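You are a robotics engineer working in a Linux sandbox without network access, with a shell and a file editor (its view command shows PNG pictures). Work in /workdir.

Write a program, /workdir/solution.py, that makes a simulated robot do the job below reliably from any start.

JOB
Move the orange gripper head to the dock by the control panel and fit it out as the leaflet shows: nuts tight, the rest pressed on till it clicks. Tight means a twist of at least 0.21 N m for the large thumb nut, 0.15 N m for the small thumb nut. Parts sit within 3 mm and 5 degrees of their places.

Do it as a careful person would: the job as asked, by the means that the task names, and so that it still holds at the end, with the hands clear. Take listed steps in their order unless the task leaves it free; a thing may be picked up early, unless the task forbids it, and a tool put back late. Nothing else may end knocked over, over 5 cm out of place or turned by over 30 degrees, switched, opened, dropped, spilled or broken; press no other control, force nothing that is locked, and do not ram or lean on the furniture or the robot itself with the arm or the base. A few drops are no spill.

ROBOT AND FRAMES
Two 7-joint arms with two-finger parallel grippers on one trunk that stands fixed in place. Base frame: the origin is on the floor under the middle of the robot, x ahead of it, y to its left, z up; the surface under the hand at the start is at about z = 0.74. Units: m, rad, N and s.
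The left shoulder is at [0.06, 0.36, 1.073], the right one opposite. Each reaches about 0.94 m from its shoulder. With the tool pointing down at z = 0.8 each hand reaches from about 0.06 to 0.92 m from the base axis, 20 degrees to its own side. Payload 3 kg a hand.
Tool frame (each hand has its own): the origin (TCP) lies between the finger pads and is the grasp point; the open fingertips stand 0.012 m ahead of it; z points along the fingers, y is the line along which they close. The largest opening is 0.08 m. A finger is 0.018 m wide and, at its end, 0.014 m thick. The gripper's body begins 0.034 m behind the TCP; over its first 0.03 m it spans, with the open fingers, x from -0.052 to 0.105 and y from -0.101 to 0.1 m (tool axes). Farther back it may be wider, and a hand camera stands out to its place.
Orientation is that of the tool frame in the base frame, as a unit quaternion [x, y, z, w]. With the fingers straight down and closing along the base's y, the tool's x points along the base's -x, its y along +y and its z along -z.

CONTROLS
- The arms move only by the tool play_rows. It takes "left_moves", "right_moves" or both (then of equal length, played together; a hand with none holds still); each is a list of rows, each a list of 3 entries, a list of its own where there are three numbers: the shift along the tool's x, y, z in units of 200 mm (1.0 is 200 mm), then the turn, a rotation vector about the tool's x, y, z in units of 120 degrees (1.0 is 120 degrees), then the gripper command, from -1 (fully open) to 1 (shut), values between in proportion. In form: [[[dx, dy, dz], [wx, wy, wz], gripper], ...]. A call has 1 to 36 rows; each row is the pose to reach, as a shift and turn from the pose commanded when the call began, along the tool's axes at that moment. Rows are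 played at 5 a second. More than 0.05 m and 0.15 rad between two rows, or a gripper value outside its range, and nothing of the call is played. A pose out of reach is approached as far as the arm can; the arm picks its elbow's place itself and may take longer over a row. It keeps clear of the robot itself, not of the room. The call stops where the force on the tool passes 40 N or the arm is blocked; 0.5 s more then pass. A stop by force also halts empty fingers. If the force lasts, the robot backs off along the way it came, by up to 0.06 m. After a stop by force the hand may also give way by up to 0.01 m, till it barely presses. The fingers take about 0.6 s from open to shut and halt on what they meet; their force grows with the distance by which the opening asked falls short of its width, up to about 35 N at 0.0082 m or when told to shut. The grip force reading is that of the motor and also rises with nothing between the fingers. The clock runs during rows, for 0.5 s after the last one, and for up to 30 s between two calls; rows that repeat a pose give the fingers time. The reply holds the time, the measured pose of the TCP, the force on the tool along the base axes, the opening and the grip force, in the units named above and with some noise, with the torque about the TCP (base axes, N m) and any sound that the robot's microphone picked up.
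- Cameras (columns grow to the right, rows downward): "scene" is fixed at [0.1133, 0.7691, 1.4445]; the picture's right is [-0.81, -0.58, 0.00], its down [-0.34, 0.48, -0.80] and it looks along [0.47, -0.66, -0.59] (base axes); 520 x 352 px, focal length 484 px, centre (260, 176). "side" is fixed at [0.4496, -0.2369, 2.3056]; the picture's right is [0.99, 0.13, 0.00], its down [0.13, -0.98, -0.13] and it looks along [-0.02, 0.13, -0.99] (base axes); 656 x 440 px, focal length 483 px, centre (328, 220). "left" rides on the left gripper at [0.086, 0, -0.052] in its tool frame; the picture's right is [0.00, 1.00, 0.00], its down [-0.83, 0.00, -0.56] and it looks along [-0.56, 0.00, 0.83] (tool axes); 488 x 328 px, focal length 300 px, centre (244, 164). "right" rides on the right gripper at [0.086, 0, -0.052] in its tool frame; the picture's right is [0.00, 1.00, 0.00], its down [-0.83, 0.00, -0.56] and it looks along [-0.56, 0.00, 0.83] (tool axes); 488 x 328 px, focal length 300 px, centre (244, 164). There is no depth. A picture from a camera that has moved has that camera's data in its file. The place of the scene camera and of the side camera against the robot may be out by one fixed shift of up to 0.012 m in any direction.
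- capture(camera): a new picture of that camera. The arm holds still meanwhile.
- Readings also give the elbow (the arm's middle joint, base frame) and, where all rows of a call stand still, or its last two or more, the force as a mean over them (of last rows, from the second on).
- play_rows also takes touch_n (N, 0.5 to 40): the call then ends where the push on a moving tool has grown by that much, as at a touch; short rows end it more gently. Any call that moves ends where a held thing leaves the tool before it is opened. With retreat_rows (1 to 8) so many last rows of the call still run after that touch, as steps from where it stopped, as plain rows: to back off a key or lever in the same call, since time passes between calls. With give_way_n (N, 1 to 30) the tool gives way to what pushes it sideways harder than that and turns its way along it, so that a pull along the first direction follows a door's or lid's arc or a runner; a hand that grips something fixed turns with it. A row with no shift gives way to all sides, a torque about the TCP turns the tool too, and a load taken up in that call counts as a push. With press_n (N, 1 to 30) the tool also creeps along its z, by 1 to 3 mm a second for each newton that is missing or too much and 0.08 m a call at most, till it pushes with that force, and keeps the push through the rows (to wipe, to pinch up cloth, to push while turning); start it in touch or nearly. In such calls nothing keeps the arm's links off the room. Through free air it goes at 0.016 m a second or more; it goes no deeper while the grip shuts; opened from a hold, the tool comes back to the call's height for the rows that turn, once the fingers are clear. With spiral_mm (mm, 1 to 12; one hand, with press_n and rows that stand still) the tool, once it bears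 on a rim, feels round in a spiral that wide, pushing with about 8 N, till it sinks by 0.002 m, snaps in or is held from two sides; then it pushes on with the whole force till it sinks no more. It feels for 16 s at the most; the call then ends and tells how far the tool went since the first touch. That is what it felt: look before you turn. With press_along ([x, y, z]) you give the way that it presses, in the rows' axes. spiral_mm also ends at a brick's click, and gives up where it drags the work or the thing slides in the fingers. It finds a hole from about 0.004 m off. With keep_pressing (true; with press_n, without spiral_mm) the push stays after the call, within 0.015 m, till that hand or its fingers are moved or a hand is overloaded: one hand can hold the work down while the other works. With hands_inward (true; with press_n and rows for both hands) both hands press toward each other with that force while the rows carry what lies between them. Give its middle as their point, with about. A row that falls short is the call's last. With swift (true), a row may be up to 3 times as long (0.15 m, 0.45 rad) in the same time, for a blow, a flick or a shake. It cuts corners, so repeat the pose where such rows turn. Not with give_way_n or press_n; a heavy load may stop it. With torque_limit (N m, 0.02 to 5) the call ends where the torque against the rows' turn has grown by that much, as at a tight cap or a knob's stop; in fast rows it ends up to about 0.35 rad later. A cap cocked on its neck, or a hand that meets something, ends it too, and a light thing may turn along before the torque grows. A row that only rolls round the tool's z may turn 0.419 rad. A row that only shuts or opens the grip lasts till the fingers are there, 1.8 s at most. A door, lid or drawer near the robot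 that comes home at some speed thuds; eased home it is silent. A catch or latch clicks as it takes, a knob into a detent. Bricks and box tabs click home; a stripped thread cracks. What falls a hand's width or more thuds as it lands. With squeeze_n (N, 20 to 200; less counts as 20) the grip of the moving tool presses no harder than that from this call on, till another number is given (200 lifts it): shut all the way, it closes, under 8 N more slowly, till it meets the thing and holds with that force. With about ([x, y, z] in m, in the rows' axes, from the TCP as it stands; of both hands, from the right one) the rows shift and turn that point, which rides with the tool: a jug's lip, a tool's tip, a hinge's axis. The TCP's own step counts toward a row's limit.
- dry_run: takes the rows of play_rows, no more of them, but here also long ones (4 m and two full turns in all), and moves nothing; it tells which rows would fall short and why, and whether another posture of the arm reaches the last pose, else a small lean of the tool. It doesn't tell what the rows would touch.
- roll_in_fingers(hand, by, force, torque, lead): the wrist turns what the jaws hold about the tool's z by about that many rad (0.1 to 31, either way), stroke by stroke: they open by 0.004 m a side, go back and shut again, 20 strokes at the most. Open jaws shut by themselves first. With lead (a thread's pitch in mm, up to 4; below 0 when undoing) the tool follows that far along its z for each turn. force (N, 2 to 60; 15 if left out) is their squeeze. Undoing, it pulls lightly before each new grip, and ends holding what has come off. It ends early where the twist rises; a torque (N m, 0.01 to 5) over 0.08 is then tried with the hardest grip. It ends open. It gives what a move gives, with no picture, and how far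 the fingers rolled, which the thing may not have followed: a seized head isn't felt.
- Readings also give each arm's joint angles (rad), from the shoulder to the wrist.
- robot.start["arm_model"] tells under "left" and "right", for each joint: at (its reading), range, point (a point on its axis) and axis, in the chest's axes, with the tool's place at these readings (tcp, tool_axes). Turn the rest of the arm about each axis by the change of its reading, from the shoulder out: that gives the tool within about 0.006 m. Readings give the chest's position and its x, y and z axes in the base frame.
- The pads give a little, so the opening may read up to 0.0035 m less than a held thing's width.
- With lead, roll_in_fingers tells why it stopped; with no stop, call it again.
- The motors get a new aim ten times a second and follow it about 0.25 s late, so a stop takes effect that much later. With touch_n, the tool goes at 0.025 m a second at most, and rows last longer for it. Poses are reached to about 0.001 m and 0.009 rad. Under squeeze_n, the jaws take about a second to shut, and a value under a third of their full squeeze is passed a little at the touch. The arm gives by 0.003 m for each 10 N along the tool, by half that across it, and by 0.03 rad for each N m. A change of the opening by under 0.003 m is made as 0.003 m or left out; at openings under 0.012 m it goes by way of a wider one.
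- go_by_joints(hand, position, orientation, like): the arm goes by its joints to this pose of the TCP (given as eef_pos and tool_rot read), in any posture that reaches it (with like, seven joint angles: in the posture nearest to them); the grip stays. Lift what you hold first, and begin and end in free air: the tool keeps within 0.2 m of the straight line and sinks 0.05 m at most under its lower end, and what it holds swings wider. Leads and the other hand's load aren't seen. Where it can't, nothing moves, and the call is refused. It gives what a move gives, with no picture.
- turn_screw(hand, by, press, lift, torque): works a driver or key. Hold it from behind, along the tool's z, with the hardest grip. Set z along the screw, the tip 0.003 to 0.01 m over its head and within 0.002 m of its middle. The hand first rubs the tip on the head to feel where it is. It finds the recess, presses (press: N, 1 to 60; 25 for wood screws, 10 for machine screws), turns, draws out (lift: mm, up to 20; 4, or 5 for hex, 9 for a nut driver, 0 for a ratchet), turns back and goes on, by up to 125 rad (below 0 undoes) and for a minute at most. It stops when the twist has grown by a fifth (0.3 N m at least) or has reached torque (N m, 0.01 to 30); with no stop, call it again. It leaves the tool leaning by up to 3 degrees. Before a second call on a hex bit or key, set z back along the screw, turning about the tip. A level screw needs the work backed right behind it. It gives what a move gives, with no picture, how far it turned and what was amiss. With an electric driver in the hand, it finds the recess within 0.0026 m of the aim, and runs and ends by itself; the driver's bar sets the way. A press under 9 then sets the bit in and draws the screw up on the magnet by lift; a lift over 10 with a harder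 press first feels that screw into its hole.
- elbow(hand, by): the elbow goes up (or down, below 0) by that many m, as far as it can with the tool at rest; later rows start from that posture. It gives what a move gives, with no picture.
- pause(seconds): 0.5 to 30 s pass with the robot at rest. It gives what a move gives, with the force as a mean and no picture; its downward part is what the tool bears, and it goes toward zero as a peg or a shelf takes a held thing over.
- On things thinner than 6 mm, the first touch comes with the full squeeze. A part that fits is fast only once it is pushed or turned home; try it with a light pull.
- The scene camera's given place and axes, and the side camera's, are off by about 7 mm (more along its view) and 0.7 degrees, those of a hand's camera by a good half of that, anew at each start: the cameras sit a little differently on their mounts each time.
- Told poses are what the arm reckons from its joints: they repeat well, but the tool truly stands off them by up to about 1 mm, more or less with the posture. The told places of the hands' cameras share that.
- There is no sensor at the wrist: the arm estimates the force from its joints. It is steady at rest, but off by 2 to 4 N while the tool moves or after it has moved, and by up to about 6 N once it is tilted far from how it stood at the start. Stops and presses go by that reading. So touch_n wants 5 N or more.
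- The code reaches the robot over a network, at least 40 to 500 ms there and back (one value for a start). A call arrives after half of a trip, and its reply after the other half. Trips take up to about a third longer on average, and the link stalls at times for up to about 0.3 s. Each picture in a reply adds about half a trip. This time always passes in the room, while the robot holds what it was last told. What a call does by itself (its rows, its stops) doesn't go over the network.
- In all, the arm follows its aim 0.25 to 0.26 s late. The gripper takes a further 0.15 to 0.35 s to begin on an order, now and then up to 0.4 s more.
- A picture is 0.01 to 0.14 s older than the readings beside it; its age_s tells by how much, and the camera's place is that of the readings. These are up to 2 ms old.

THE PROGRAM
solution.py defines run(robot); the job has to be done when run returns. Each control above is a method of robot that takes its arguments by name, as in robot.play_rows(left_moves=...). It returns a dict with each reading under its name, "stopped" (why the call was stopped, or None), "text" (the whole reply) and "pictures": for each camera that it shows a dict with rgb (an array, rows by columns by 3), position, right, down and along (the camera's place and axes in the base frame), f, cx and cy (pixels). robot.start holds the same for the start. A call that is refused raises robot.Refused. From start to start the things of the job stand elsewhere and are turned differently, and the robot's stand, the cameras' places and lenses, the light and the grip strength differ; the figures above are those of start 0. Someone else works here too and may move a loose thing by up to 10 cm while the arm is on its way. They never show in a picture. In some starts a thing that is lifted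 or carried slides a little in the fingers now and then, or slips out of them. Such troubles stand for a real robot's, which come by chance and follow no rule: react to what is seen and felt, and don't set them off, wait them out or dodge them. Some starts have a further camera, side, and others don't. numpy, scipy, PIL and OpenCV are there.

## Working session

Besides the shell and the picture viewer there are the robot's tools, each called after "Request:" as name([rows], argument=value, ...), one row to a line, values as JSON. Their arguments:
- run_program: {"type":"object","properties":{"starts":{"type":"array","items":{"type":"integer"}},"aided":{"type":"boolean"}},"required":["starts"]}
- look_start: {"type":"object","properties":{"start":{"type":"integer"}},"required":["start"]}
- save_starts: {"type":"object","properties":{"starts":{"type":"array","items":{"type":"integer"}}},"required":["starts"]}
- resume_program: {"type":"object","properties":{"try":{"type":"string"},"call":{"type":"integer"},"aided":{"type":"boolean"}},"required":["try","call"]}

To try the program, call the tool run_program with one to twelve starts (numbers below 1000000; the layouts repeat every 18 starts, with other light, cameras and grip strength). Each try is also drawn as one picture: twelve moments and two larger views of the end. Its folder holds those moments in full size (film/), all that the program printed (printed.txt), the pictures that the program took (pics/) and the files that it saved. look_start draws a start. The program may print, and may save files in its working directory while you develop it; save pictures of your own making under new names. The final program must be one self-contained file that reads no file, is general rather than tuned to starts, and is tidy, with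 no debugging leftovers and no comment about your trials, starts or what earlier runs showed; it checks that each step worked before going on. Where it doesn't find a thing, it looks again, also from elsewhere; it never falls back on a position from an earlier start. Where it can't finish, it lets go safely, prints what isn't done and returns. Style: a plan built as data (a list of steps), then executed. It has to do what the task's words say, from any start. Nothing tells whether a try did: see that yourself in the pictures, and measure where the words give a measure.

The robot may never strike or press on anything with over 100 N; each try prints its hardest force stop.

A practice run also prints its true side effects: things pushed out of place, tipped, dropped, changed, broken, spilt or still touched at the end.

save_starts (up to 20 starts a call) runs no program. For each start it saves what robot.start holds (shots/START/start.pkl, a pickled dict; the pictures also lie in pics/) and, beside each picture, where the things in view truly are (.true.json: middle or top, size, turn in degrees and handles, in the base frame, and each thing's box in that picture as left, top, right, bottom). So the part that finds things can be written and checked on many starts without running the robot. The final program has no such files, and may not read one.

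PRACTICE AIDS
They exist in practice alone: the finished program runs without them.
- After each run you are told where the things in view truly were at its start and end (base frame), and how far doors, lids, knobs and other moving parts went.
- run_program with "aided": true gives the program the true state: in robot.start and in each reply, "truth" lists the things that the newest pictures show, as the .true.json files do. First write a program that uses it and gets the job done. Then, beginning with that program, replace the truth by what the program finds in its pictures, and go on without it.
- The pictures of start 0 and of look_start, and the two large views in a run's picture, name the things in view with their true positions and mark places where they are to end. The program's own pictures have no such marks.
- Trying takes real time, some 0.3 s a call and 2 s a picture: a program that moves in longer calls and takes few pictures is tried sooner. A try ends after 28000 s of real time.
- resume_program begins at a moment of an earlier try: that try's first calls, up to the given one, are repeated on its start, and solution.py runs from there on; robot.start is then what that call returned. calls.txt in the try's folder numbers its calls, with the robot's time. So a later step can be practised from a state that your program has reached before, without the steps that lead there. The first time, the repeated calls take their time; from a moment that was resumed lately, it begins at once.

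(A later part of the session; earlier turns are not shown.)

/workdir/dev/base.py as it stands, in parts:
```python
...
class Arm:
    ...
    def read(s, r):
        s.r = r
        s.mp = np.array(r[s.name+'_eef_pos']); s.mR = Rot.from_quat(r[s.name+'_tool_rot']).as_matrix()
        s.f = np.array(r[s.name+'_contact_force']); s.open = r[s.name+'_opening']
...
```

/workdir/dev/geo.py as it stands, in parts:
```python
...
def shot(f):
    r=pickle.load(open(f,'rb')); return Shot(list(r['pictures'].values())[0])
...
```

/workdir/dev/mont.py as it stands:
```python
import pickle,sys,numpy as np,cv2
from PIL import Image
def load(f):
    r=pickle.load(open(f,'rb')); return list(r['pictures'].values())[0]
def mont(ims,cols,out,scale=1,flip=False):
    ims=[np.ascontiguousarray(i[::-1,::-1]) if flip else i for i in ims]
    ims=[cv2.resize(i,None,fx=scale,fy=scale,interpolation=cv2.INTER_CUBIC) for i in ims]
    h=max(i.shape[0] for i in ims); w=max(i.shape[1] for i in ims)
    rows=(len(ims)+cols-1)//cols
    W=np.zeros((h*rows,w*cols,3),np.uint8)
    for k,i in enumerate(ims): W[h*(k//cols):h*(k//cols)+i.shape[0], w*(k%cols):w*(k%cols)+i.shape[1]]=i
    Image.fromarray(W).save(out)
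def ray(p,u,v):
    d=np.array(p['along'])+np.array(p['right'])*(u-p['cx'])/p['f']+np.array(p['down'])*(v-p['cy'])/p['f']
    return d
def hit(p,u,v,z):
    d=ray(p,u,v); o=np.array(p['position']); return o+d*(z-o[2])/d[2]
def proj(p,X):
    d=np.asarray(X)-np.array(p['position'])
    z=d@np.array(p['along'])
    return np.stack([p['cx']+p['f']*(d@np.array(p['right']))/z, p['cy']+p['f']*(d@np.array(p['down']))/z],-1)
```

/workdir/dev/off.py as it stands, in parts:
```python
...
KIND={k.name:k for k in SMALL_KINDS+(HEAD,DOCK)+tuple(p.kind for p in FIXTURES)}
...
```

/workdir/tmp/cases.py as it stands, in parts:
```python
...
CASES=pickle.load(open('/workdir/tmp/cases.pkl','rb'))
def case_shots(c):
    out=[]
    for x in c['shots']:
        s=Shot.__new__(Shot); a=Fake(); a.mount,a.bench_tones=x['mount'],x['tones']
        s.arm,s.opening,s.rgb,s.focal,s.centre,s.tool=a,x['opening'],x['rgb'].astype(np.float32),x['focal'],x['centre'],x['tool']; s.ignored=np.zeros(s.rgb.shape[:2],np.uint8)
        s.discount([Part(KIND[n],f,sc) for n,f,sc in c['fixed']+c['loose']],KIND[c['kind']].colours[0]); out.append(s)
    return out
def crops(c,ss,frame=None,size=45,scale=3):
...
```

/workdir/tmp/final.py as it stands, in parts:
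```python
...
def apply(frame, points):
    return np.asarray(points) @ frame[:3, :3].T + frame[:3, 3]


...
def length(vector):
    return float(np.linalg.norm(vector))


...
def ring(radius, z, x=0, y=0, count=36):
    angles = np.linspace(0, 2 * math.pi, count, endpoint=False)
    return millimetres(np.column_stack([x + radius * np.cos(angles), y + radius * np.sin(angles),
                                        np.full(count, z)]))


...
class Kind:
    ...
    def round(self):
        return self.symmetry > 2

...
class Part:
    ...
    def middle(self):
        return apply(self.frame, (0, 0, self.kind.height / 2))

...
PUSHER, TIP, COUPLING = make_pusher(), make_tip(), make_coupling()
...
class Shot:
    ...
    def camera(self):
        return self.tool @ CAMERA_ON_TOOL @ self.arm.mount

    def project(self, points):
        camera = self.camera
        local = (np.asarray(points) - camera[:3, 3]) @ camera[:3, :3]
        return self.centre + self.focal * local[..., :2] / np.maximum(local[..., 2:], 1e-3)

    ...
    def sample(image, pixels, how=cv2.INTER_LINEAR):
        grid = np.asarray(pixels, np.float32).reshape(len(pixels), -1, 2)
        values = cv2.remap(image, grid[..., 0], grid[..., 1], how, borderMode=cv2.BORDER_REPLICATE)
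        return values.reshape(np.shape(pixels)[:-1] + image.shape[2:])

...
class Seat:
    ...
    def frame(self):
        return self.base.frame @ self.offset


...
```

```bash
cd /workdir && cat src/40_bench.py src/30_find.py; cat tmp/cases.py tmp/h7.py tmp/h8.py tmp/h12.py
```

```text
# ---------------------------------------------------------------- room for the hand

CORNER = np.array([0.15, -0.85])
COARSE, FINE = 0.01, 0.0025
LEVELS = np.arange(0, 0.28, 0.015)
VOXELS = np.stack(np.meshgrid(CORNER[0] + COARSE * np.arange(100), CORNER[1] + COARSE * np.arange(170),
                              TABLE + LEVELS, indexing="ij"), -1).astype(np.float32)


def hand_boxes(opening):
    """Boxes that cover the hand and all behind it: least and most x, least and most |y|, and most z."""
    half = opening * 500
    return millimetres([(-9, 9, half, half + 14.5, 12), (-10, 10, half, half + 21, -10),
                        (-10, 10, half, half + 27, -20), (-22, 22, -1, 101, -34), (-54, 0, -1, 17, -44),
                        (0, 108, -1, 14, -48), (-54, 108, -1, 35, -64), (-60, 60, -1, 60, -95)])


def load_box(load):
    x, y, z = np.vstack(load.pieces).T
    return np.array([[x.min(), x.max(), -1, abs(y).max(), z.max()]])


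def clearance(tool, boxes, cloud):
    """The least gap between each box on the tool and the points; below zero where they overlap."""
    x, y, z = ((cloud - tool[:3, 3]) @ tool[:3, :3]).T[:, :, None]
    gaps = np.maximum.reduce([boxes[:, 0] - x, x - boxes[:, 1], boxes[:, 2] - abs(y), abs(y) - boxes[:, 3],
                              z - boxes[:, 4]])
    return gaps.min(0, initial=0.05)


def near_hand(tool, cloud):
    """The points on the tops of things that a hand may meet; for a leaning hand, points on their sides too."""
    cloud = cloud[(abs(cloud[:, :2] - tool[:2, 3]) < 0.17 + 0.2 * tilt_of(tool)).all(1)]
    heights = tool[2, 3] + np.arange(0, 0.13, 0.03) if tilt_of(tool) > 0.1 else ()
    return np.vstack([cloud, *(cloud[cloud[:, 2] > z] * (1, 1, 0) + (0, 0, z) for z in heights)])


def screened(tool, point, cloud):
    """Whether something stands between the hand's camera and a part at this point."""
    line = (tool @ CAMERA_ON_TOOL)[:3, 3] - point
    run = length(line[:2]) + 1e-6
    along = (cloud[:, :2] - point[:2]) @ line[:2] / run
    over = cloud - point - np.minimum(along / run, 1)[:, None] * line
    return bool(np.any((along > 0.018) & (np.hypot(over[:, 0], over[:, 1]) < 0.007) & (over[:, 2] > -0.003)))


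def lowest(tool, boxes):
    """The height of the hand's lowest corner over the bench."""
    corners = [(x, y, box[4]) for box in boxes for x in box[:2] for y in (-box[3], box[3])]
    return apply(tool, corners)[:, 2].min() - TABLE


def tops(part):
    """Points that cover the top of each piece of the part."""
    points = []
    for piece in part.pieces:
        low = piece[:, :2].min(0)
        outline = cv2.convexHull(np.round((piece[:, :2] - low) / FINE).astype(np.int32))
        area = cv2.fillConvexPoly(np.zeros(outline.max((0, 1))[::-1] + 1, np.uint8), outline, 1)
        inside = cv2.erode(area, disc(1), borderValue=0)
        inside[::3, ::3] = 0
        spots = low + np.argwhere(area > inside)[:, ::-1] * FINE
        points.append(np.column_stack([spots, np.full(len(spots), piece[:, 2].max())]))
    return np.vstack(points)


def passes_for(shot, sighting, part):
    """Whether what was sighted in the picture may just be this part."""
    pixel = shot.project(apply(sighting.frame, [sighting.kind.centre]))
    alike = sighting.kind.colours[0] == part.kind.colours[0]
    return length(sighting.middle - part.middle) < 0.025 or alike and not shot.outside(pixel, part.pieces[0], 0)[0]


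class Bench:
    """What is known to stand on the bench, and where the air was seen to be free.

    astray are parts that are no longer where they were, and bumps are tool poses at which a hand met something.
    """

    def __init__(self):
        self.fixed, self.loose, self.astray, self.bumps = [], [], [], []
        self.free = np.zeros(VOXELS.shape[:3], bool)
        self.bare = np.zeros(VOXELS.shape[:2], bool)

    def take_in(self, shots):
        """Bring the loose parts and the free air up to date."""
        for shot in shots:
            self.loose = [part for part in self.loose if not self.gone(shot, part)]
        if not self.of_kind(HEAD, self.fixed):
            self.follow_head(shots)
        known = self.fixed + [part for part in self.loose if part.kind is HEAD or not part.standing]
        seen = {part: shot for shot in shots for part in find_parts(shot, known)}
        while seen:
            first = max(seen, key=lambda part: part.score)
            group = {part: seen.pop(part) for part in list(seen) if passes_for(seen[part], part, first)}
            best = max(group, key=lambda a: a.score + sum(b.score ** 4 for b in group if b.kind is a.kind))
            self.enter(best, [part for part in self.loose if passes_for(group[best], best, part)], known)
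        for shot in shots:
            self.carve(shot)

    def enter(self, new, rivals, known):
        """Put a sighting in the place of the same part, or of other ones there that were less sure."""
        same = sorted(self.of_kind(new.kind, rivals), key=lambda part: apart(part.frame, new.frame))[:1]
        rivals = same or rivals
        if all(part not in known and new.score > (0.55 if same else part.score) for part in rivals):
            new.score = max(part.score for part in [new] + same)
            self.loose = [part for part in self.loose if part not in rivals] + [new]

    @staticmethod
    def of_kind(kind, parts):
        return [part for part in parts if part.kind is kind]

    def forget(self, part):
        self.loose = [other for other in self.loose if other is not part]

    def lacks(self, kind):
        """Whether fewer parts of this kind are known than the plan takes."""
        return len(self.of_kind(kind, self.fixed + self.loose)) < len(self.of_kind(kind, assembled(self.fixed[0])))

    def filled(self, seat):
        return any(apart(part.frame, seat.frame) < 0.012 for part in self.of_kind(seat.kind, self.fixed))

    def follow_head(self, shots):
        for guess in [part.frame for part in self.of_kind(HEAD, self.loose)] + [None]:
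            guess = find_head(shots) if guess is None else guess
            views = [shot for shot in shots if guess is not None
                     and shot.shows(shot.project(apply(guess, HEAD.pieces[0]))).mean() > 0.5]
            frame, share = fit_head(views, guess) if views else (None, 0.0)
            if share > 0.5:
                self.loose = [part for part in self.loose if part.kind is not HEAD] + [Part(HEAD, frame, share)]
                return

    @staticmethod
    def gone(shot, part):
        pixels = shot.project(np.vstack(part.pieces))
        return shot.shows(pixels).mean() > 0.7 and shot.masks["bench"][shot.paint(part.pieces) > 0].mean() > 0.6

    def carve(self, shot):
        """All air before the bare bench and before known things is free."""
        known = cv2.dilate(shot.paint([piece for part in self.fixed + self.loose for piece in part.pieces]), disc(6))
        clear = cv2.morphologyEx(shot.masks["bench"] | known & (shot.blind == 0), cv2.MORPH_CLOSE, disc(1))
        clear = cv2.erode(clear, disc(2), borderValue=0)
        pixels = shot.project(VOXELS)
        self.free |= shot.sample(clear, pixels, cv2.INTER_NEAREST) > 0
        self.bare |= shot.sample(clear & shot.masks["bench"], pixels[:, :, 0], cv2.INTER_NEAREST) > 0

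    def heights(self):
        """How high unknown things may stand on each cell; past the bench's front and ends nothing does."""
        heights = np.where(self.free.any(2), LEVELS[self.free.argmax(2)], LEVELS[-1])
        rows, columns = np.nonzero(self.free[..., 0])
        if len(rows):
            heights[:int(np.percentile(rows, 0.5)) + 2] = 0
            heights[:, :int(np.percentile(columns, 0.3)) + 2] = 0
        return heights

    def unknown(self):
        """Points on the top of what is not known to be free."""
        heights = self.heights()
        return np.column_stack([CORNER + np.argwhere(heights > 0) * COARSE, TABLE + heights[heights > 0]])

    def known(self, without=None):
        """Points on the top of the dock and the parts."""
        return np.vstack([np.zeros((0, 3))] + [tops(part) for part in self.fixed + self.loose if part is not without])

    def spacing(self):
        """For each cell, how far the bench is bare round it."""
        bare = cv2.morphologyEx(self.bare.astype(np.uint8), cv2.MORPH_CLOSE, disc(1))
        bare[tuple(np.round((self.known()[:, :2] - CORNER) / COARSE).astype(int).T)] = 0
        return COARSE * cv2.distanceTransform(bare, cv2.DIST_L2, 5)

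# ---------------------------------------------------------------- finding things

def find_dock(shots):
    """The dock's rough pose from the yellow marks on its corners, or None."""
    marks = []
    for shot in shots:
        for blob in shot.blobs("yellow", 60):
            spots = shot.on_plane(blob, DOCK_TOP)[:, :2].astype(np.float32)
            short, long = sorted(cv2.minAreaRect(spots)[1])
            if 0.006 < short < 0.017 and 0.027 < long < 0.041:
                marks.append(spots.mean(0))
    best, best_count = None, 2
    for a, b in itertools.permutations(marks, 2):
        for i, j in itertools.combinations(range(4), 2):
            seen, known = b - a, (MARK_MIDDLES[j] - MARK_MIDDLES[i])[:2]
            yaw = wrap(math.atan2(seen[1], seen[0]) - math.atan2(known[1], known[0]))
            if abs(length(seen) - length(known)) > 0.012 or abs(yaw) > 0.5:
                continue
            dock = level(*(a + b) / 2, DOCK_TOP, yaw) @ pose(-(MARK_MIDDLES[i] + MARK_MIDDLES[j]) / 2)
            gaps = [min(length(mark - middle[:2]) for mark in marks) for middle in apply(dock, MARK_MIDDLES)]
            count = sum(1 - gap / 0.05 for gap in gaps if gap < 0.015)
            if count > best_count:
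                best, best_count = dock, count
    return best


def calibrate(arm, shots, guess):
    """Fit how the camera sits on the hand, together with the dock's pose as this arm reckons it."""
    def place(values, _):
        arm.mount = pose(values[:3], values[3:6])
        return nudged(guess, values[6:])

    spread = [0.004, 0.004, 0.008] + [0.008] * 3 + [0.01, 0.01, 0.0005, 0.0005, 0.0005, 0.03]
    values, share = fit_edges(shots, DOCK.edges, place, spread, (14, 10, 6, 3, 2, 2))
    return place(values, None), share


def find_fixtures(shots, dock):
    """The control panel and the tray, where their edges are seen beside the dock."""
    shift, turn = (0.004, 0.004, FIXED), (FIXED, FIXED, 0.02)
    fits = [Part(part.kind, *fit_pose(shots, part.kind.edges, dock @ part.frame, shift, turn)) for part in FIXTURES]
    return [part for part in fits if part.score > 0.25]


def find_head(shots):
    """The head's rough pose from its orange body, or None."""
    best, best_score = None, 0.0
    for shot in shots:
        for blob in shot.blobs("orange", 500):
            spots = shot.on_plane(blob, TABLE + 0.05)[:, :2].astype(np.float32)
            middle, sides, angle = cv2.minAreaRect(spots)
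            yaw = math.radians(angle + (90 if sides[0] < sides[1] else 0))
            if 0.1 < max(sides) < 0.2 and 0.045 < min(sides) < 0.11:
                guess = level(*middle, TABLE + 0.006, yaw)
                frame, score = fit_head([shot], guess)
                score *= shot.shows(shot.project(apply(frame, HEAD.pieces[0]))).mean()
                if score > best_score:
                    best, best_score = frame, score
    return best


def fit_head(shots, guess):
    rough, _ = fit_pose(shots, HEAD.edges[:1], guess, (0.01, 0.01, 0.004), 0.08, (16, 8))
    return fit_pose(shots, HEAD.edges, rough, 0.005, 0.08, (8, 5, 3, 2))


def likeness(shot, part):
    """How well the picture's colours match the part and the bare bench round it, from 0 to 1."""
    pieces = part.pieces
    pixels = shot.project(np.vstack(pieces))
    if shot.shows(pixels, 1).mean() < 0.9:
        return 0.0
    rim = max(4, round(np.ptp(pixels, axis=0).max() / 10))
    corner = np.maximum(pixels.min(0).astype(int) - rim - 2, 0)
    window = np.s_[corner[1]:int(pixels[:, 1].max()) + rim + 3, corner[0]:int(pixels[:, 0].max()) + rim + 3]
    masks = {name: mask[window] for name, mask in shot.masks.items()}
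    inside, agreed = np.zeros_like(masks["any"]), np.zeros(masks["any"].shape)
    eye = shot.camera[:3, 3]
    for piece, colour in sorted(zip(pieces, part.kind.colours), key=lambda pair: -length(pair[0].mean(0) - eye)):
        area = shot.paint([piece], corner, inside.shape) > 0
        inside[area] = 1
        agreed[area] = 0.5 * masks["any"][area] + 0.5 * masks[colour][area]
    beside = cv2.dilate(inside, disc(rim + 1)) > cv2.dilate(inside, disc(1))
    bare = min(1.0, (masks["bench"] | shot.ignored[window])[beside].mean() / 0.5)
    area = inside.sum() - 0.8 * (inside & shot.ignored[window]).sum()
    return bare * agreed.sum() / (area + masks[part.kind.colours[0]][beside].sum())


def placed_at(shot, kind, rest, pixel):
    """The part resting so on the bench that the piece to recognise it by is seen at this pixel."""
    middle = apply(rest, kind.centre)
    return Part(kind, pose(shot.on_plane(pixel, TABLE + middle[2]) - middle) @ rest)


def rests(kind):
    return [level(0, 0, 0, yaw) for yaw in ([0] if kind.round else np.arange(0, 2 * math.pi, math.pi / 12))]


def measured(shot, part, reaches=(5, 3, 2)):
    """The resting part, moved to where its edges are in the picture, with a score for the match."""
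    turn = FIXED if part.kind.round and tilt_of(part.frame) < 0.1 else 0.15
    frame, share = fit_pose([shot], part.kind.edges, part.frame, (0.004, 0.004, FIXED), (FIXED, FIXED, turn), reaches)
    part = Part(part.kind, frame)
    part.score = likeness(shot, part) * min(1.0, 0.4 + 0.75 * share)
    return part


def find_parts(shot, fixed):
    """The small parts in a picture, apart from those that are fixed in place."""
    known = cv2.dilate(shot.paint([piece for part in fixed for piece in part.pieces]), disc(3))
    found = []
    for colour in ("yellow", "blue", "black", "any"):
        for blob in shot.blobs(colour, known=known):
            size = np.ptp(shot.on_plane(blob, TABLE + 0.015), axis=0).max()
            if not (0.045 < size < 0.13 if colour == "any" else 0.01 < size < 0.08):
                continue
            options = [placed_at(shot, kind, rest, blob.mean(0))
                       for kind in SMALL_KINDS if kind.colours[0] == colour for rest in rests(kind)]
            for part in options:
                part.score = likeness(shot, part)
            options.sort(key=lambda part: -part.score)
            options = [measured(shot, part) for part in options[:2] if part.score > max(0.35, options[0].score - 0.2)]
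            found += sorted(options, key=lambda part: -part.score)[:1]
    return [part for part in found if part.score > 0.45]
exec(open('/workdir/dev/off.py').read())
CASES=pickle.load(open('/workdir/tmp/cases.pkl','rb'))
def case_shots(c):
    out=[]
    for x in c['shots']:
        s=Shot.__new__(Shot); a=Fake(); a.mount,a.bench_tones=x['mount'],x['tones']
        s.arm,s.opening,s.rgb,s.focal,s.centre,s.tool=a,x['opening'],x['rgb'].astype(np.float32),x['focal'],x['centre'],x['tool']; s.ignored=np.zeros(s.rgb.shape[:2],np.uint8)
        s.discount([Part(KIND[n],f,sc) for n,f,sc in c['fixed']+c['loose']],KIND[c['kind']].colours[0]); out.append(s)
    return out
def crops(c,ss,frame=None,size=45,scale=3):
    ims=[]; kind=KIND[c['kind']]; mid=Part(kind,c['seen']).middle
    for s in ss:
        u=np.clip(s.project(mid).round().astype(int),size,np.array([488,328])-size)
        im=cv2.resize(s.rgb.astype(np.uint8),None,fx=scale,fy=scale,interpolation=cv2.INTER_CUBIC)
        if frame is not None:
            sm=edge_samples(s,frame,[*kind.edges,*kind.more_edges])
            if len(sm): dots(s,apply(frame,sm[:,:3]),scale,False,im)
        ims.append(label(im[(u[1]-size)*scale:(u[1]+size)*scale,(u[0]-size)*scale:(u[0]+size)*scale].copy(),c['name'][1:]))
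    return ims+[np.zeros_like(ims[0])]*(4-len(ims))
exec(open('/workdir/tmp/cases.py').read())
res={}
for c in CASES[int(sys.argv[1])::2]:
    ss=case_shots(c); kind=KIND[c['kind']]
    p=identify(ss,kind,np.array(c['near']))
    other=None
    if p:
        other=rested(ss,Part(kind,p.frame@pose(kind.centre,(math.pi,0,0))@pose(-kind.centre))).score
    res[c['name']]=p and (p.frame,p.score,other)
pickle.dump(res,open(f'/workdir/tmp/h7_{sys.argv[1]}.pkl','wb'))
exec(open('/workdir/tmp/cases.py').read())
res={}
for i in(0,1): res.update(pickle.load(open(f'/workdir/tmp/h7_{i}.pkl','rb')))
same=0
for c in CASES:
    r=res[c['name']]; kind=KIND[c['kind']]
    o=None if c['seen'] is None else Part(kind,c['seen']); n=r and Part(kind,r[0])
    d=lambda p,s: 'None' if p is None else f'{_short(p.frame)} up={p.frame[2,2]:.2f} s={s:.2f}'
    if (o is None)!=(n is None) or (o and (turn_between(o,n)>0.2 or length(o.middle-n.middle)>0.003)): print('DIFF',c['name'],kind.name,d(o,c['score']),'->',d(n,r and r[1]),r and round(r[2],2))
    else:
        same+=1
        if r and r[1]-r[2]<0.06 and kind is not TIP: print('close',c['name'],kind.name,d(n,r[1]),round(r[2],2))
print(same,len(CASES))
exec(open('/workdir/tmp/cases.py').read())
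ims=[]
for n in sys.argv[1:]:
    c=[c for c in CASES if c['name'].endswith(n)][0]; ss=case_shots(c)
    for s in ss: s.rgb=255*(s.rgb/255)**0.5
    ims+=crops(c,ss,None,45,2)
mont(ims,8,'/workdir/tmp/a.png')
```

```bash
cd /workdir && cat > tmp/k1.py <<'EOF'
exec(open('/workdir/tmp/cases.py').read())
for c in CASES:
    if KIND[c['kind']] is TIP:
        f=c['seen']
        print(c['name'], None if f is None else (round(f[2,2],2), round(c['score'],2), Part(TIP,f).middle.round(3)), len(c['shots']))
EOF
python3 tmp/k1.py; cat dev/off.py | head -80
```

```text
017_start72:143 (np.float64(0.01), np.float64(0.83), array([ 0.518, -0.301,  0.748])) 4
017_start72:152 (np.float64(0.01), np.float64(0.95), array([ 0.518, -0.301,  0.748])) 4
017_start72:177 (np.float64(-1.0), np.float64(0.94), array([ 0.411, -0.23 ,  0.757])) 4
017_start72:203 (np.float64(0.0), np.float64(0.94), array([ 0.491, -0.35 ,  0.748])) 4
017_start72:230 (np.float64(1.0), np.float64(0.91), array([0.351, 0.17 , 0.757])) 4
017_start73:142 (np.float64(0.0), np.float64(0.94), array([ 0.672, -0.15 ,  0.748])) 4
017_start73:156 (np.float64(0.03), np.float64(0.91), array([ 0.672, -0.151,  0.747])) 4
017_start73:170 (np.float64(-0.01), np.float64(0.82), array([ 0.602, -0.188,  0.748])) 4
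017_start73:179 (np.float64(-0.0), np.float64(0.92), array([ 0.603, -0.188,  0.747])) 4
017_start73:206 (np.float64(1.0), np.float64(0.89), array([ 0.392, -0.327,  0.757])) 4
017_start76:173 (np.float64(0.0), np.float64(0.92), array([ 0.496, -0.341,  0.747])) 4
017_start76:182 (np.float64(0.01), np.float64(0.92), array([ 0.495, -0.342,  0.747])) 4
017_start76:207 (np.float64(-0.0), np.float64(0.93), array([0.433, 0.189, 0.747])) 4
017_start76:231 (np.float64(1.0), np.float64(0.86), array([ 0.412, -0.052,  0.757])) 4
017_start78:144 (np.float64(-0.0), np.float64(0.82), array([ 0.572, -0.358,  0.747])) 4
017_start78:153 (np.float64(0.0), np.float64(0.94), array([ 0.571, -0.357,  0.748])) 4
017_start78:170 None 4
017_start78:203 None 4
017_start78:238 None 4
017_start78:256 None 4
018_start83:614 (np.float64(1.0), np.float64(0.86), array([0.431, 0.067, 0.757])) 4
020_start97:609 (np.float64(1.0), np.float64(0.76), array([0.828, 0.04 , 0.757])) 4
022_start206:626 (np.float64(-0.02), np.float64(0.92), array([ 0.599, -0.125,  0.747])) 4
022_start206:716 (np.float64(-0.01), np.float64(0.93), array([ 0.49 , -0.13 ,  0.748])) 4
022_start206:749 (np.float64(1.0), np.float64(0.93), array([ 0.469, -0.054,  0.757])) 4
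022_start209:621 (np.float64(1.0), np.float64(0.92), array([ 0.596, -0.338,  0.757])) 4
023_start308:650 (np.float64(-1.0), np.float64(0.81), array([ 0.663, -0.085,  0.756])) 4
023_start308:678 (np.float64(-1.0), np.float64(0.78), array([ 0.626, -0.075,  0.756])) 4
023_start308:749 (np.float64(-0.0), np.float64(0.92), array([ 0.499, -0.132,  0.749])) 4
023_start308:765 (np.float64(0.01), np.float64(0.91), array([ 0.47 , -0.213,  0.75 ])) 4
023_start308:809 (np.float64(-0.01), np.float64(0.93), array([ 0.49 , -0.052,  0.749])) 4
023_start308:837 (np.float64(1.0), np.float64(0.92), array([0.471, 0.03 , 0.757])) 4
023_start308:857 (np.float64(1.0), np.float64(0.81), array([0.472, 0.031, 0.757])) 4
023_start308:910 (np.float64(-0.01), np.float64(0.88), array([ 0.477, -0.107,  0.749])) 4
023_start308:940 (np.float64(-1.0), np.float64(0.87), array([ 0.472, -0.012,  0.756])) 4
023_start308:967 (np.float64(-0.02), np.float64(0.93), array([ 0.489, -0.11 ,  0.749])) 4
023_start308:993 (np.float64(-0.02), np.float64(0.95), array([ 0.487, -0.027,  0.749])) 4
023_start308:1020 (np.float64(-1.0), np.float64(0.87), array([ 0.492, -0.13 ,  0.756])) 4
023_start308:1045 (np.float64(0.01), np.float64(0.86), array([ 0.489, -0.037,  0.75 ])) 4
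023_start308:1067 (np.float64(-1.0), np.float64(0.89), array([ 0.489, -0.151,  0.757])) 4
023_start308:1094 (np.float64(0.01), np.float64(0.9), array([ 0.485, -0.057,  0.75 ])) 4
023_start308:1122 None 4
023_start308:1139 (np.float64(0.01), np.float64(0.9), array([ 0.666, -0.104,  0.749])) 4
023_start308:1171 (np.float64(-1.0), np.float64(0.89), array([ 0.493, -0.052,  0.756])) 4
023_start308:1198 (np.float64(0.01), np.float64(0.86), array([ 0.492, -0.152,  0.75 ])) 4
023_start308:1222 (np.float64(0.02), np.float64(0.87), array([ 0.488, -0.053,  0.749])) 4
023_start308:1254 (np.float64(0.02), np.float64(0.92), array([ 0.485, -0.176,  0.749])) 4
023_start308:1280 (np.float64(-1.0), np.float64(0.91), array([ 0.529, -0.071,  0.757])) 4
023_start308:1305 (np.float64(-0.02), np.float64(0.92), array([ 0.497, -0.175,  0.75 ])) 4
023_start308:1337 (np.float64(-1.0), np.float64(0.88), array([ 0.49 , -0.051,  0.756])) 4
023_start308:1363 (np.float64(0.01), np.float64(0.91), array([ 0.487, -0.158,  0.749])) 4
023_start308:1387 (np.float64(-1.0), np.float64(0.84), array([ 0.49 , -0.052,  0.756])) 4
023_start308:1415 (np.float64(0.02), np.float64(0.93), array([ 0.492, -0.153,  0.749])) 4
023_start308:1441 (np.float64(-1.0), np.float64(0.83), array([ 0.489, -0.052,  0.757])) 4
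023_start308:1465 (np.float64(0.01), np.float64(0.9), array([ 0.492, -0.152,  0.75 ])) 4
023_start308:1492 (np.float64(-1.0), np.float64(0.85), array([ 0.489, -0.052,  0.757])) 4
023_start308:1519 (np.float64(0.01), np.float64(0.93), array([ 0.487, -0.157,  0.749])) 4
023_start308:1542 (np.float64(-1.0), np.float64(0.82), array([ 0.489, -0.051,  0.756])) 4
023_start308:1568 (np.float64(0.02), np.float64(0.94), array([ 0.494, -0.151,  0.749])) 4
023_start308:1594 (np.float64(-1.0), np.float64(0.85), array([ 0.49 , -0.033,  0.756])) 4
023_start308:1621 (np.float64(-0.01), np.float64(0.92), array([ 0.489, -0.131,  0.749])) 4
023_start308:1650 (np.float64(-1.0), np.float64(0.92), array([ 0.491, -0.032,  0.756])) 4
023_start308:1674 (np.float64(-0.01), np.float64(0.9), array([ 0.488, -0.132,  0.749])) 4
023_start308:1706 (np.float64(1.0), np.float64(0.88), array([ 0.491, -0.033,  0.757])) 4
023_start309:713 None 4
023_start309:732 (np.float64(0.01), np.float64(0.86), array([ 0.362, -0.374,  0.747])) 4
023_start310:640 (np.float64(0.0), np.float64(0.93), array([ 0.604, -0.175,  0.747])) 4
023_start310:711 (np.float64(1.0), np.float64(0.91), array([ 0.428, -0.135,  0.757])) 4
"""offline helpers: load the sources, replay logs"""
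import glob,pickle,sys,os,json,time
sys.path.insert(0,'/workdir/dev')
from mont import mont
for _f in sorted(glob.glob('/workdir/src/*.py'))+['/workdir/dev/rec.py']: exec(compile(open(_f).read(),_f,'exec'))
np.set_printoptions(precision=4,suppress=True,linewidth=170)
def readlog(d):
    out=[]
    with open(d+'/log.pkl','rb') as f:
        while True:
            try: out.append(pickle.load(f))
            except (EOFError,pickle.UnpicklingError): return out
class Fake: pass
def shots_of(d):
    log=readlog(d); rb=Fake(); rb.start=log[0][2]
    arms={n:Arm(rb,n) for n in('left','right')}; shots=[]
    i=0
    for name,kw,r in log[1:]:
        if name not in('note','state','mount'): i+=1
        if name=='note' and kw['tag']=='calibrated': arms[kw['arm']].mount=kw['mount']
        elif name=='note' and kw['tag']=='tones': arms[kw['arm']].bench_tones=kw['tones']
        elif name=='state':
            for a,x in zip(arms.values(),r['arms']): a.mount,a.bench_tones=x[:2]
        elif name=='capture' and kw['camera'] in arms:
            s=Shot(r['pictures'][kw['camera']],arms[kw['camera']]); s.call=i; s.truth=r.get('truth'); shots.append(s)
        elif name=='mount': arms[kw['arm']].mount=r
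        elif isinstance(r,dict) and 'left_eef_pos' in r:
            for a in arms.values(): a.note(r)
    return arms,shots,log
def truth_of(start):
    things={}
    for f in glob.glob(f'/workdir/shots/{start%18}/pics/*.true.json'):
        for x in json.load(open(f))['things']: things[(x['name'],tuple(x['centre']))]=x
    return list(things.values())
def rundir(n,s): return glob.glob(f'/workdir/runs/{n:03d}_start{s}')[0]
SV=lambda s: rundir(6 if s<24 else 7,s)
def dots(s,pts,scale=2,crop=True,im=None,color=(0,255,0)):
    if im is None: im=cv2.resize(s.rgb.astype(np.uint8),None,fx=scale,fy=scale,interpolation=cv2.INTER_CUBIC)
    uv=(s.project(pts[:,:3])+.5)*scale-.5
    for u in uv:
        if np.abs(u).max()<1e4: cv2.circle(im,tuple((u*16).round().astype(int).tolist()),14,color,-1,cv2.LINE_AA,4)
    if crop:
        lo=np.maximum(uv.min(0)-30,0).astype(int); hi=(uv.max(0)+30).astype(int); im=im[lo[1]:hi[1],lo[0]:hi[0]]
    return im
def maskview(s):
    im=np.full(s.rgb.shape,(255,0,255),np.uint8)
    for n,c in (('bench',(150,140,120)),('any',(255,255,255)),('yellow',(255,220,0)),('orange',(255,90,0)),('blue',(0,80,255)),('black',(0,0,0))): im[s.masks[n]>0]=c
    return im
def shot_at(shots,call): return [s for s in shots if s.call<=call][-1]
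def notes_of(log,tag=None): return [k for n,k,r in log if n=='note' and (tag is None or k['tag']==tag)]
def label(im,t): im=np.ascontiguousarray(im.astype(np.uint8)); cv2.putText(im,str(t),(4,16),0,0.5,(255,255,0),1,cv2.LINE_AA); return im
KIND={k.name:k for k in SMALL_KINDS+(HEAD,DOCK)+tuple(p.kind for p in FIXTURES)}
def overlay(s,kind,frame,scale=1): 
    return dots(s,apply(frame,edge_samples(s,frame,kind.edges)[:,:3]),scale,False)
```

```bash
cd /workdir && cat > tmp/k2.py <<'EOF'
exec(open('/workdir/tmp/cases.py').read())
ims=[]
for n in sys.argv[1:]:
    c=[c for c in CASES if c['name'].endswith(n)][0]; ss=case_shots(c)
    for s in ss: s.rgb=255*(s.rgb/255)**0.5
    ims+=crops(c,ss,None,36,3)
mont(ims,8,'/workdir/tmp/a.png')
EOF
python3 tmp/k2.py 72:177 72:230 308:650 308:940 308:749 308:809 206:716 310:640 309:732 72:203
```

```text
(no output)
```

View /workdir/tmp/a.png

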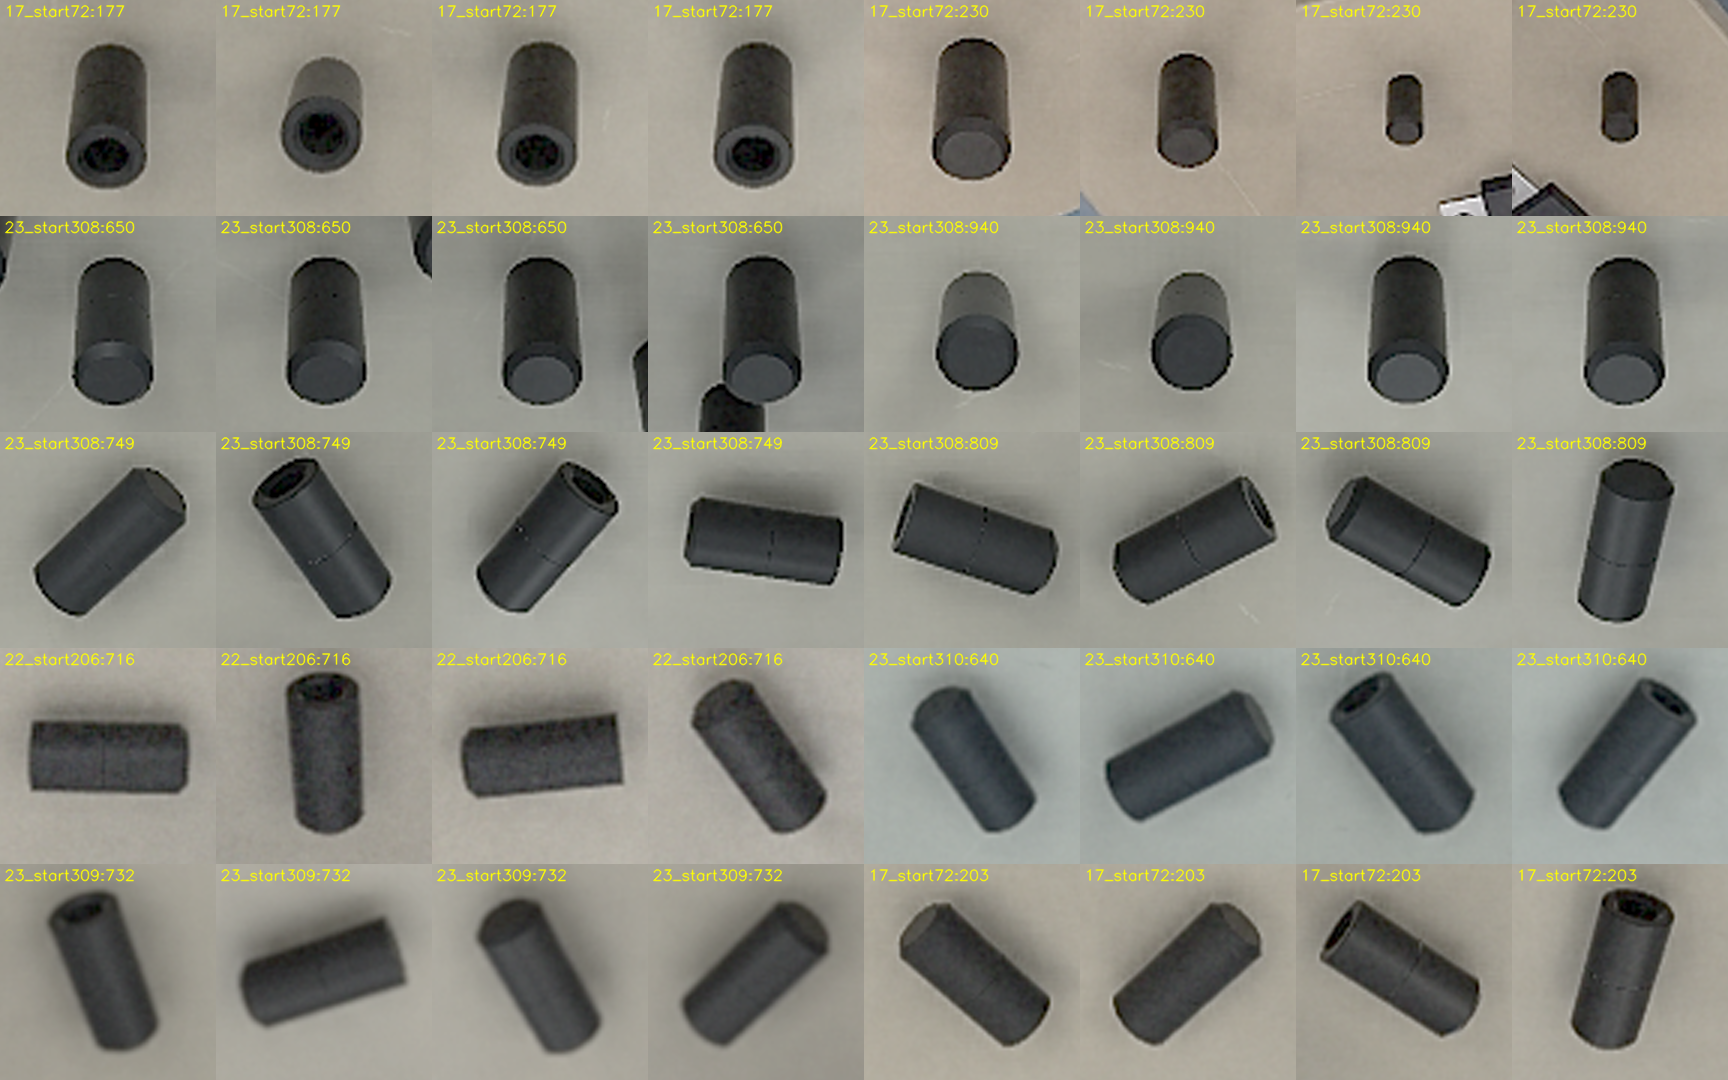

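```bash
cd /workdir && cat > tmp/k3.py <<'EOF'
exec(open('/workdir/tmp/cases.py').read())
def hol(shot,frame,z):
    d=shot.camera[:3,3]-apply(frame,(0,0,z/1000)); facing=d@frame[:3,2]/length(d)*(1 if z else -1)
    if facing<0.15: return None
    hole,rim=(shot.sample(shot.raw_tones,shot.project(apply(frame,ring(r,z))))[:,2] for r in (2,6))
    return round(float(facing),2), round(float(np.median(rim)-np.median(hole)),2)
for c in CASES:
    if KIND[c['kind']] is TIP and c['seen'] is not None:
        f=c['seen']; ss=case_shots(c)
        print(c['name'][3:],round(f[2,2],1),'foot',[h for s in ss if (h:=hol(s,f,0))],'top',[h for s in ss if (h:=hol(s,f,34))])
EOF
python3 tmp/k3.py
```

```text
_start72:143 0.0 foot [] top [(0.7, 0.49), (0.49, 0.92)]
_start72:152 0.0 foot [(0.39, -0.02), (0.23, -0.21)] top [(0.35, 1.19), (0.44, 1.03)]
_start72:177 -1.0 foot [(0.8, 1.27), (0.95, 1.34), (0.8, 1.53), (0.81, 1.72)] top []
_start72:203 0.0 foot [(0.21, 1.07), (0.45, 0.85)] top [(0.3, 0.49), (0.35, 0.52)]
_start72:230 1.0 foot [] top [(0.8, 0.03), (0.8, -0.08), (0.81, -0.05), (0.81, 0.1)]
_start73:142 0.0 foot [(0.39, 1.19)] top [(0.29, 0.46), (0.45, 0.66)]
_start73:156 0.0 foot [(0.44, 0.79)] top [(0.37, 0.44), (0.43, 0.31)]
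_start73:170 -0.0 foot [(0.16, 0.71), (0.69, 0.87)] top []
_start73:179 -0.0 foot [(0.45, 1.13)] top [(0.48, 0.45)]
_start73:206 1.0 foot [] top [(0.82, 0.55), (0.95, -0.12), (0.8, -0.02), (0.8, 0.0)]
_start76:173 0.0 foot [] top [(0.31, 0.58), (0.73, 0.57), (0.42, 0.74)]
_start76:182 0.0 foot [(0.38, 0.96)] top [(0.5, 0.49)]
_start76:207 -0.0 foot [(0.49, 0.84)] top [(0.2, 0.14), (0.42, 0.71)]
_start76:231 1.0 foot [] top [(0.78, -0.03), (0.79, -0.06), (0.8, -0.04), (0.79, 0.01)]
_start78:144 -0.0 foot [] top [(0.68, 0.67), (0.54, 0.66)]
_start78:153 0.0 foot [(0.36, 1.09), (0.46, 0.9)] top [(0.4, 0.44), (0.27, 0.56)]
_start83:614 1.0 foot [] top [(0.79, 0.02), (0.78, -0.07), (0.78, 0.17), (0.79, 0.1)]
_start97:609 1.0 foot [] top [(1.0, 0.01), (0.8, 0.13), (0.64, 0.2), (0.72, 0.22)]
_start206:626 -0.0 foot [(0.53, 1.09), (0.43, 0.72)] top [(0.18, 0.38)]
_start206:716 -0.0 foot [(0.5, 0.49)] top [(0.39, 0.7)]
_start206:749 1.0 foot [] top [(0.77, -0.06), (0.79, -0.03), (0.79, -0.09), (0.78, -0.07)]
_start209:621 1.0 foot [] top [(0.76, 0.14), (0.79, 0.03), (0.83, -0.01), (0.82, -0.07)]
_start308:650 -1.0 foot [(0.8, -0.03), (0.8, -0.05), (0.78, -0.43), (0.78, -0.14)] top []
_start308:678 -1.0 foot [(0.79, -0.04), (0.79, -0.04), (0.78, -0.37), (0.78, -0.26)] top []
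_start308:749 -0.0 foot [(0.39, 0.94), (0.37, 1.05)] top [(0.35, 0.01)]
_start308:765 0.0 foot [] top [(0.69, 0.19), (0.5, 0.5)]
_start308:809 -0.0 foot [(0.22, 0.6)] top [(0.21, 0.35), (0.47, 0.14)]
_start308:837 1.0 foot [] top [(0.79, -0.03), (0.79, -0.01), (0.94, -0.05), (0.94, -0.04)]
_start308:857 1.0 foot [] top [(0.79, 0.03), (0.79, 0.02), (0.94, -0.03), (0.94, -0.02)]
_start308:910 -0.0 foot [(0.41, 0.65)] top [(0.41, 0.22)]
_start308:940 -1.0 foot [(0.94, -0.01), (0.94, -0.03), (0.79, -0.32), (0.8, -0.34)] top []
_start308:967 -0.0 foot [(0.44, 0.84), (0.37, 1.14)] top [(0.29, 0.1)]
_start308:993 -0.0 foot [(0.35, 0.76), (0.15, 0.04)] top [(0.36, 0.35)]
_start308:1020 -1.0 foot [(0.79, -0.05), (0.79, -0.02), (0.79, -0.44), (0.79, -0.27)] top []
_start308:1045 0.0 foot [(0.43, 0.81)] top [(0.46, 0.1), (0.25, 0.06)]
_start308:1067 -1.0 foot [(0.79, -0.06), (0.8, -0.03), (0.79, -0.33), (0.78, -0.18)] top []
_start308:1094 0.0 foot [(0.48, 0.75)] top [(0.17, 0.45), (0.49, 0.38)]
_start308:1139 0.0 foot [(0.46, 0.8)] top [(0.49, 0.38)]
_start308:1171 -1.0 foot [(0.78, -0.03), (0.79, -0.05), (0.8, -0.41), (0.8, -0.29)] top []
_start308:1198 0.0 foot [(0.4, 0.22), (0.34, -0.24)] top [(0.48, 0.48)]
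_start308:1222 0.0 foot [(0.41, 0.84)] top [(0.46, 0.46)]
_start308:1254 0.0 foot [(0.43, 0.66)] top [(0.44, 0.18), (0.38, -0.13)]
_start308:1280 -1.0 foot [(0.79, -0.06), (0.8, -0.05), (0.79, -0.37), (0.79, -0.22)] top []
_start308:1305 -0.0 foot [(0.48, 0.5), (0.28, 0.37)] top [(0.2, -0.08), (0.16, 0.36)]
_start308:1337 -1.0 foot [(0.78, -0.04), (0.79, -0.04), (0.79, -0.37), (0.79, -0.24)] top []
_start308:1363 0.0 foot [(0.46, 0.51)] top [(0.42, 0.38), (0.35, -0.23)]
_start308:1387 -1.0 foot [(0.79, -0.04), (0.8, -0.03), (0.79, -0.39), (0.78, -0.27)] top []
_start308:1415 0.0 foot [(0.46, 0.62)] top [(0.43, 0.29), (0.36, 0.03)]
_start308:1441 -1.0 foot [(0.79, 0.02), (0.8, -0.04), (0.79, -0.42), (0.78, -0.19)] top []
_start308:1465 0.0 foot [(0.46, 0.68)] top [(0.43, 0.3), (0.35, 0.11)]
_start308:1492 -1.0 foot [(0.79, -0.07), (0.79, -0.08), (0.79, -0.3), (0.79, -0.28)] top []
_start308:1519 0.0 foot [(0.46, 0.8)] top [(0.44, 0.59), (0.34, 0.14)]
_start308:1542 -1.0 foot [(0.79, -0.08), (0.79, -0.07), (0.79, -0.31), (0.79, 0.03)] top []
_start308:1568 0.0 foot [(0.46, 0.65)] top [(0.44, 0.49), (0.35, -0.04)]
_start308:1594 -1.0 foot [(0.78, -0.04), (0.8, -0.07), (0.79, -0.41), (0.78, -0.26)] top []
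_start308:1621 -0.0 foot [(0.49, 0.78)] top [(0.36, 0.75)]
_start308:1650 -1.0 foot [(0.78, -0.04), (0.79, -0.04), (0.79, -0.32), (0.79, -0.31)] top []
_start308:1674 -0.0 foot [(0.48, 0.62)] top [(0.36, 0.42)]
_start308:1706 1.0 foot [] top [(0.78, -0.05), (0.79, -0.09), (0.8, -0.28), (0.79, -0.23)]
_start309:732 0.0 foot [(0.46, 0.72)] top [(0.47, 0.95), (0.37, 0.97)]
_start310:640 0.0 foot [(0.35, 0.83), (0.34, 1.12)] top [(0.43, 0.77), (0.23, 0.36)]
_start310:711 1.0 foot [] top [(0.79, -0.0), (0.81, -0.02), (0.8, 0.03), (0.79, -0.04)]
```

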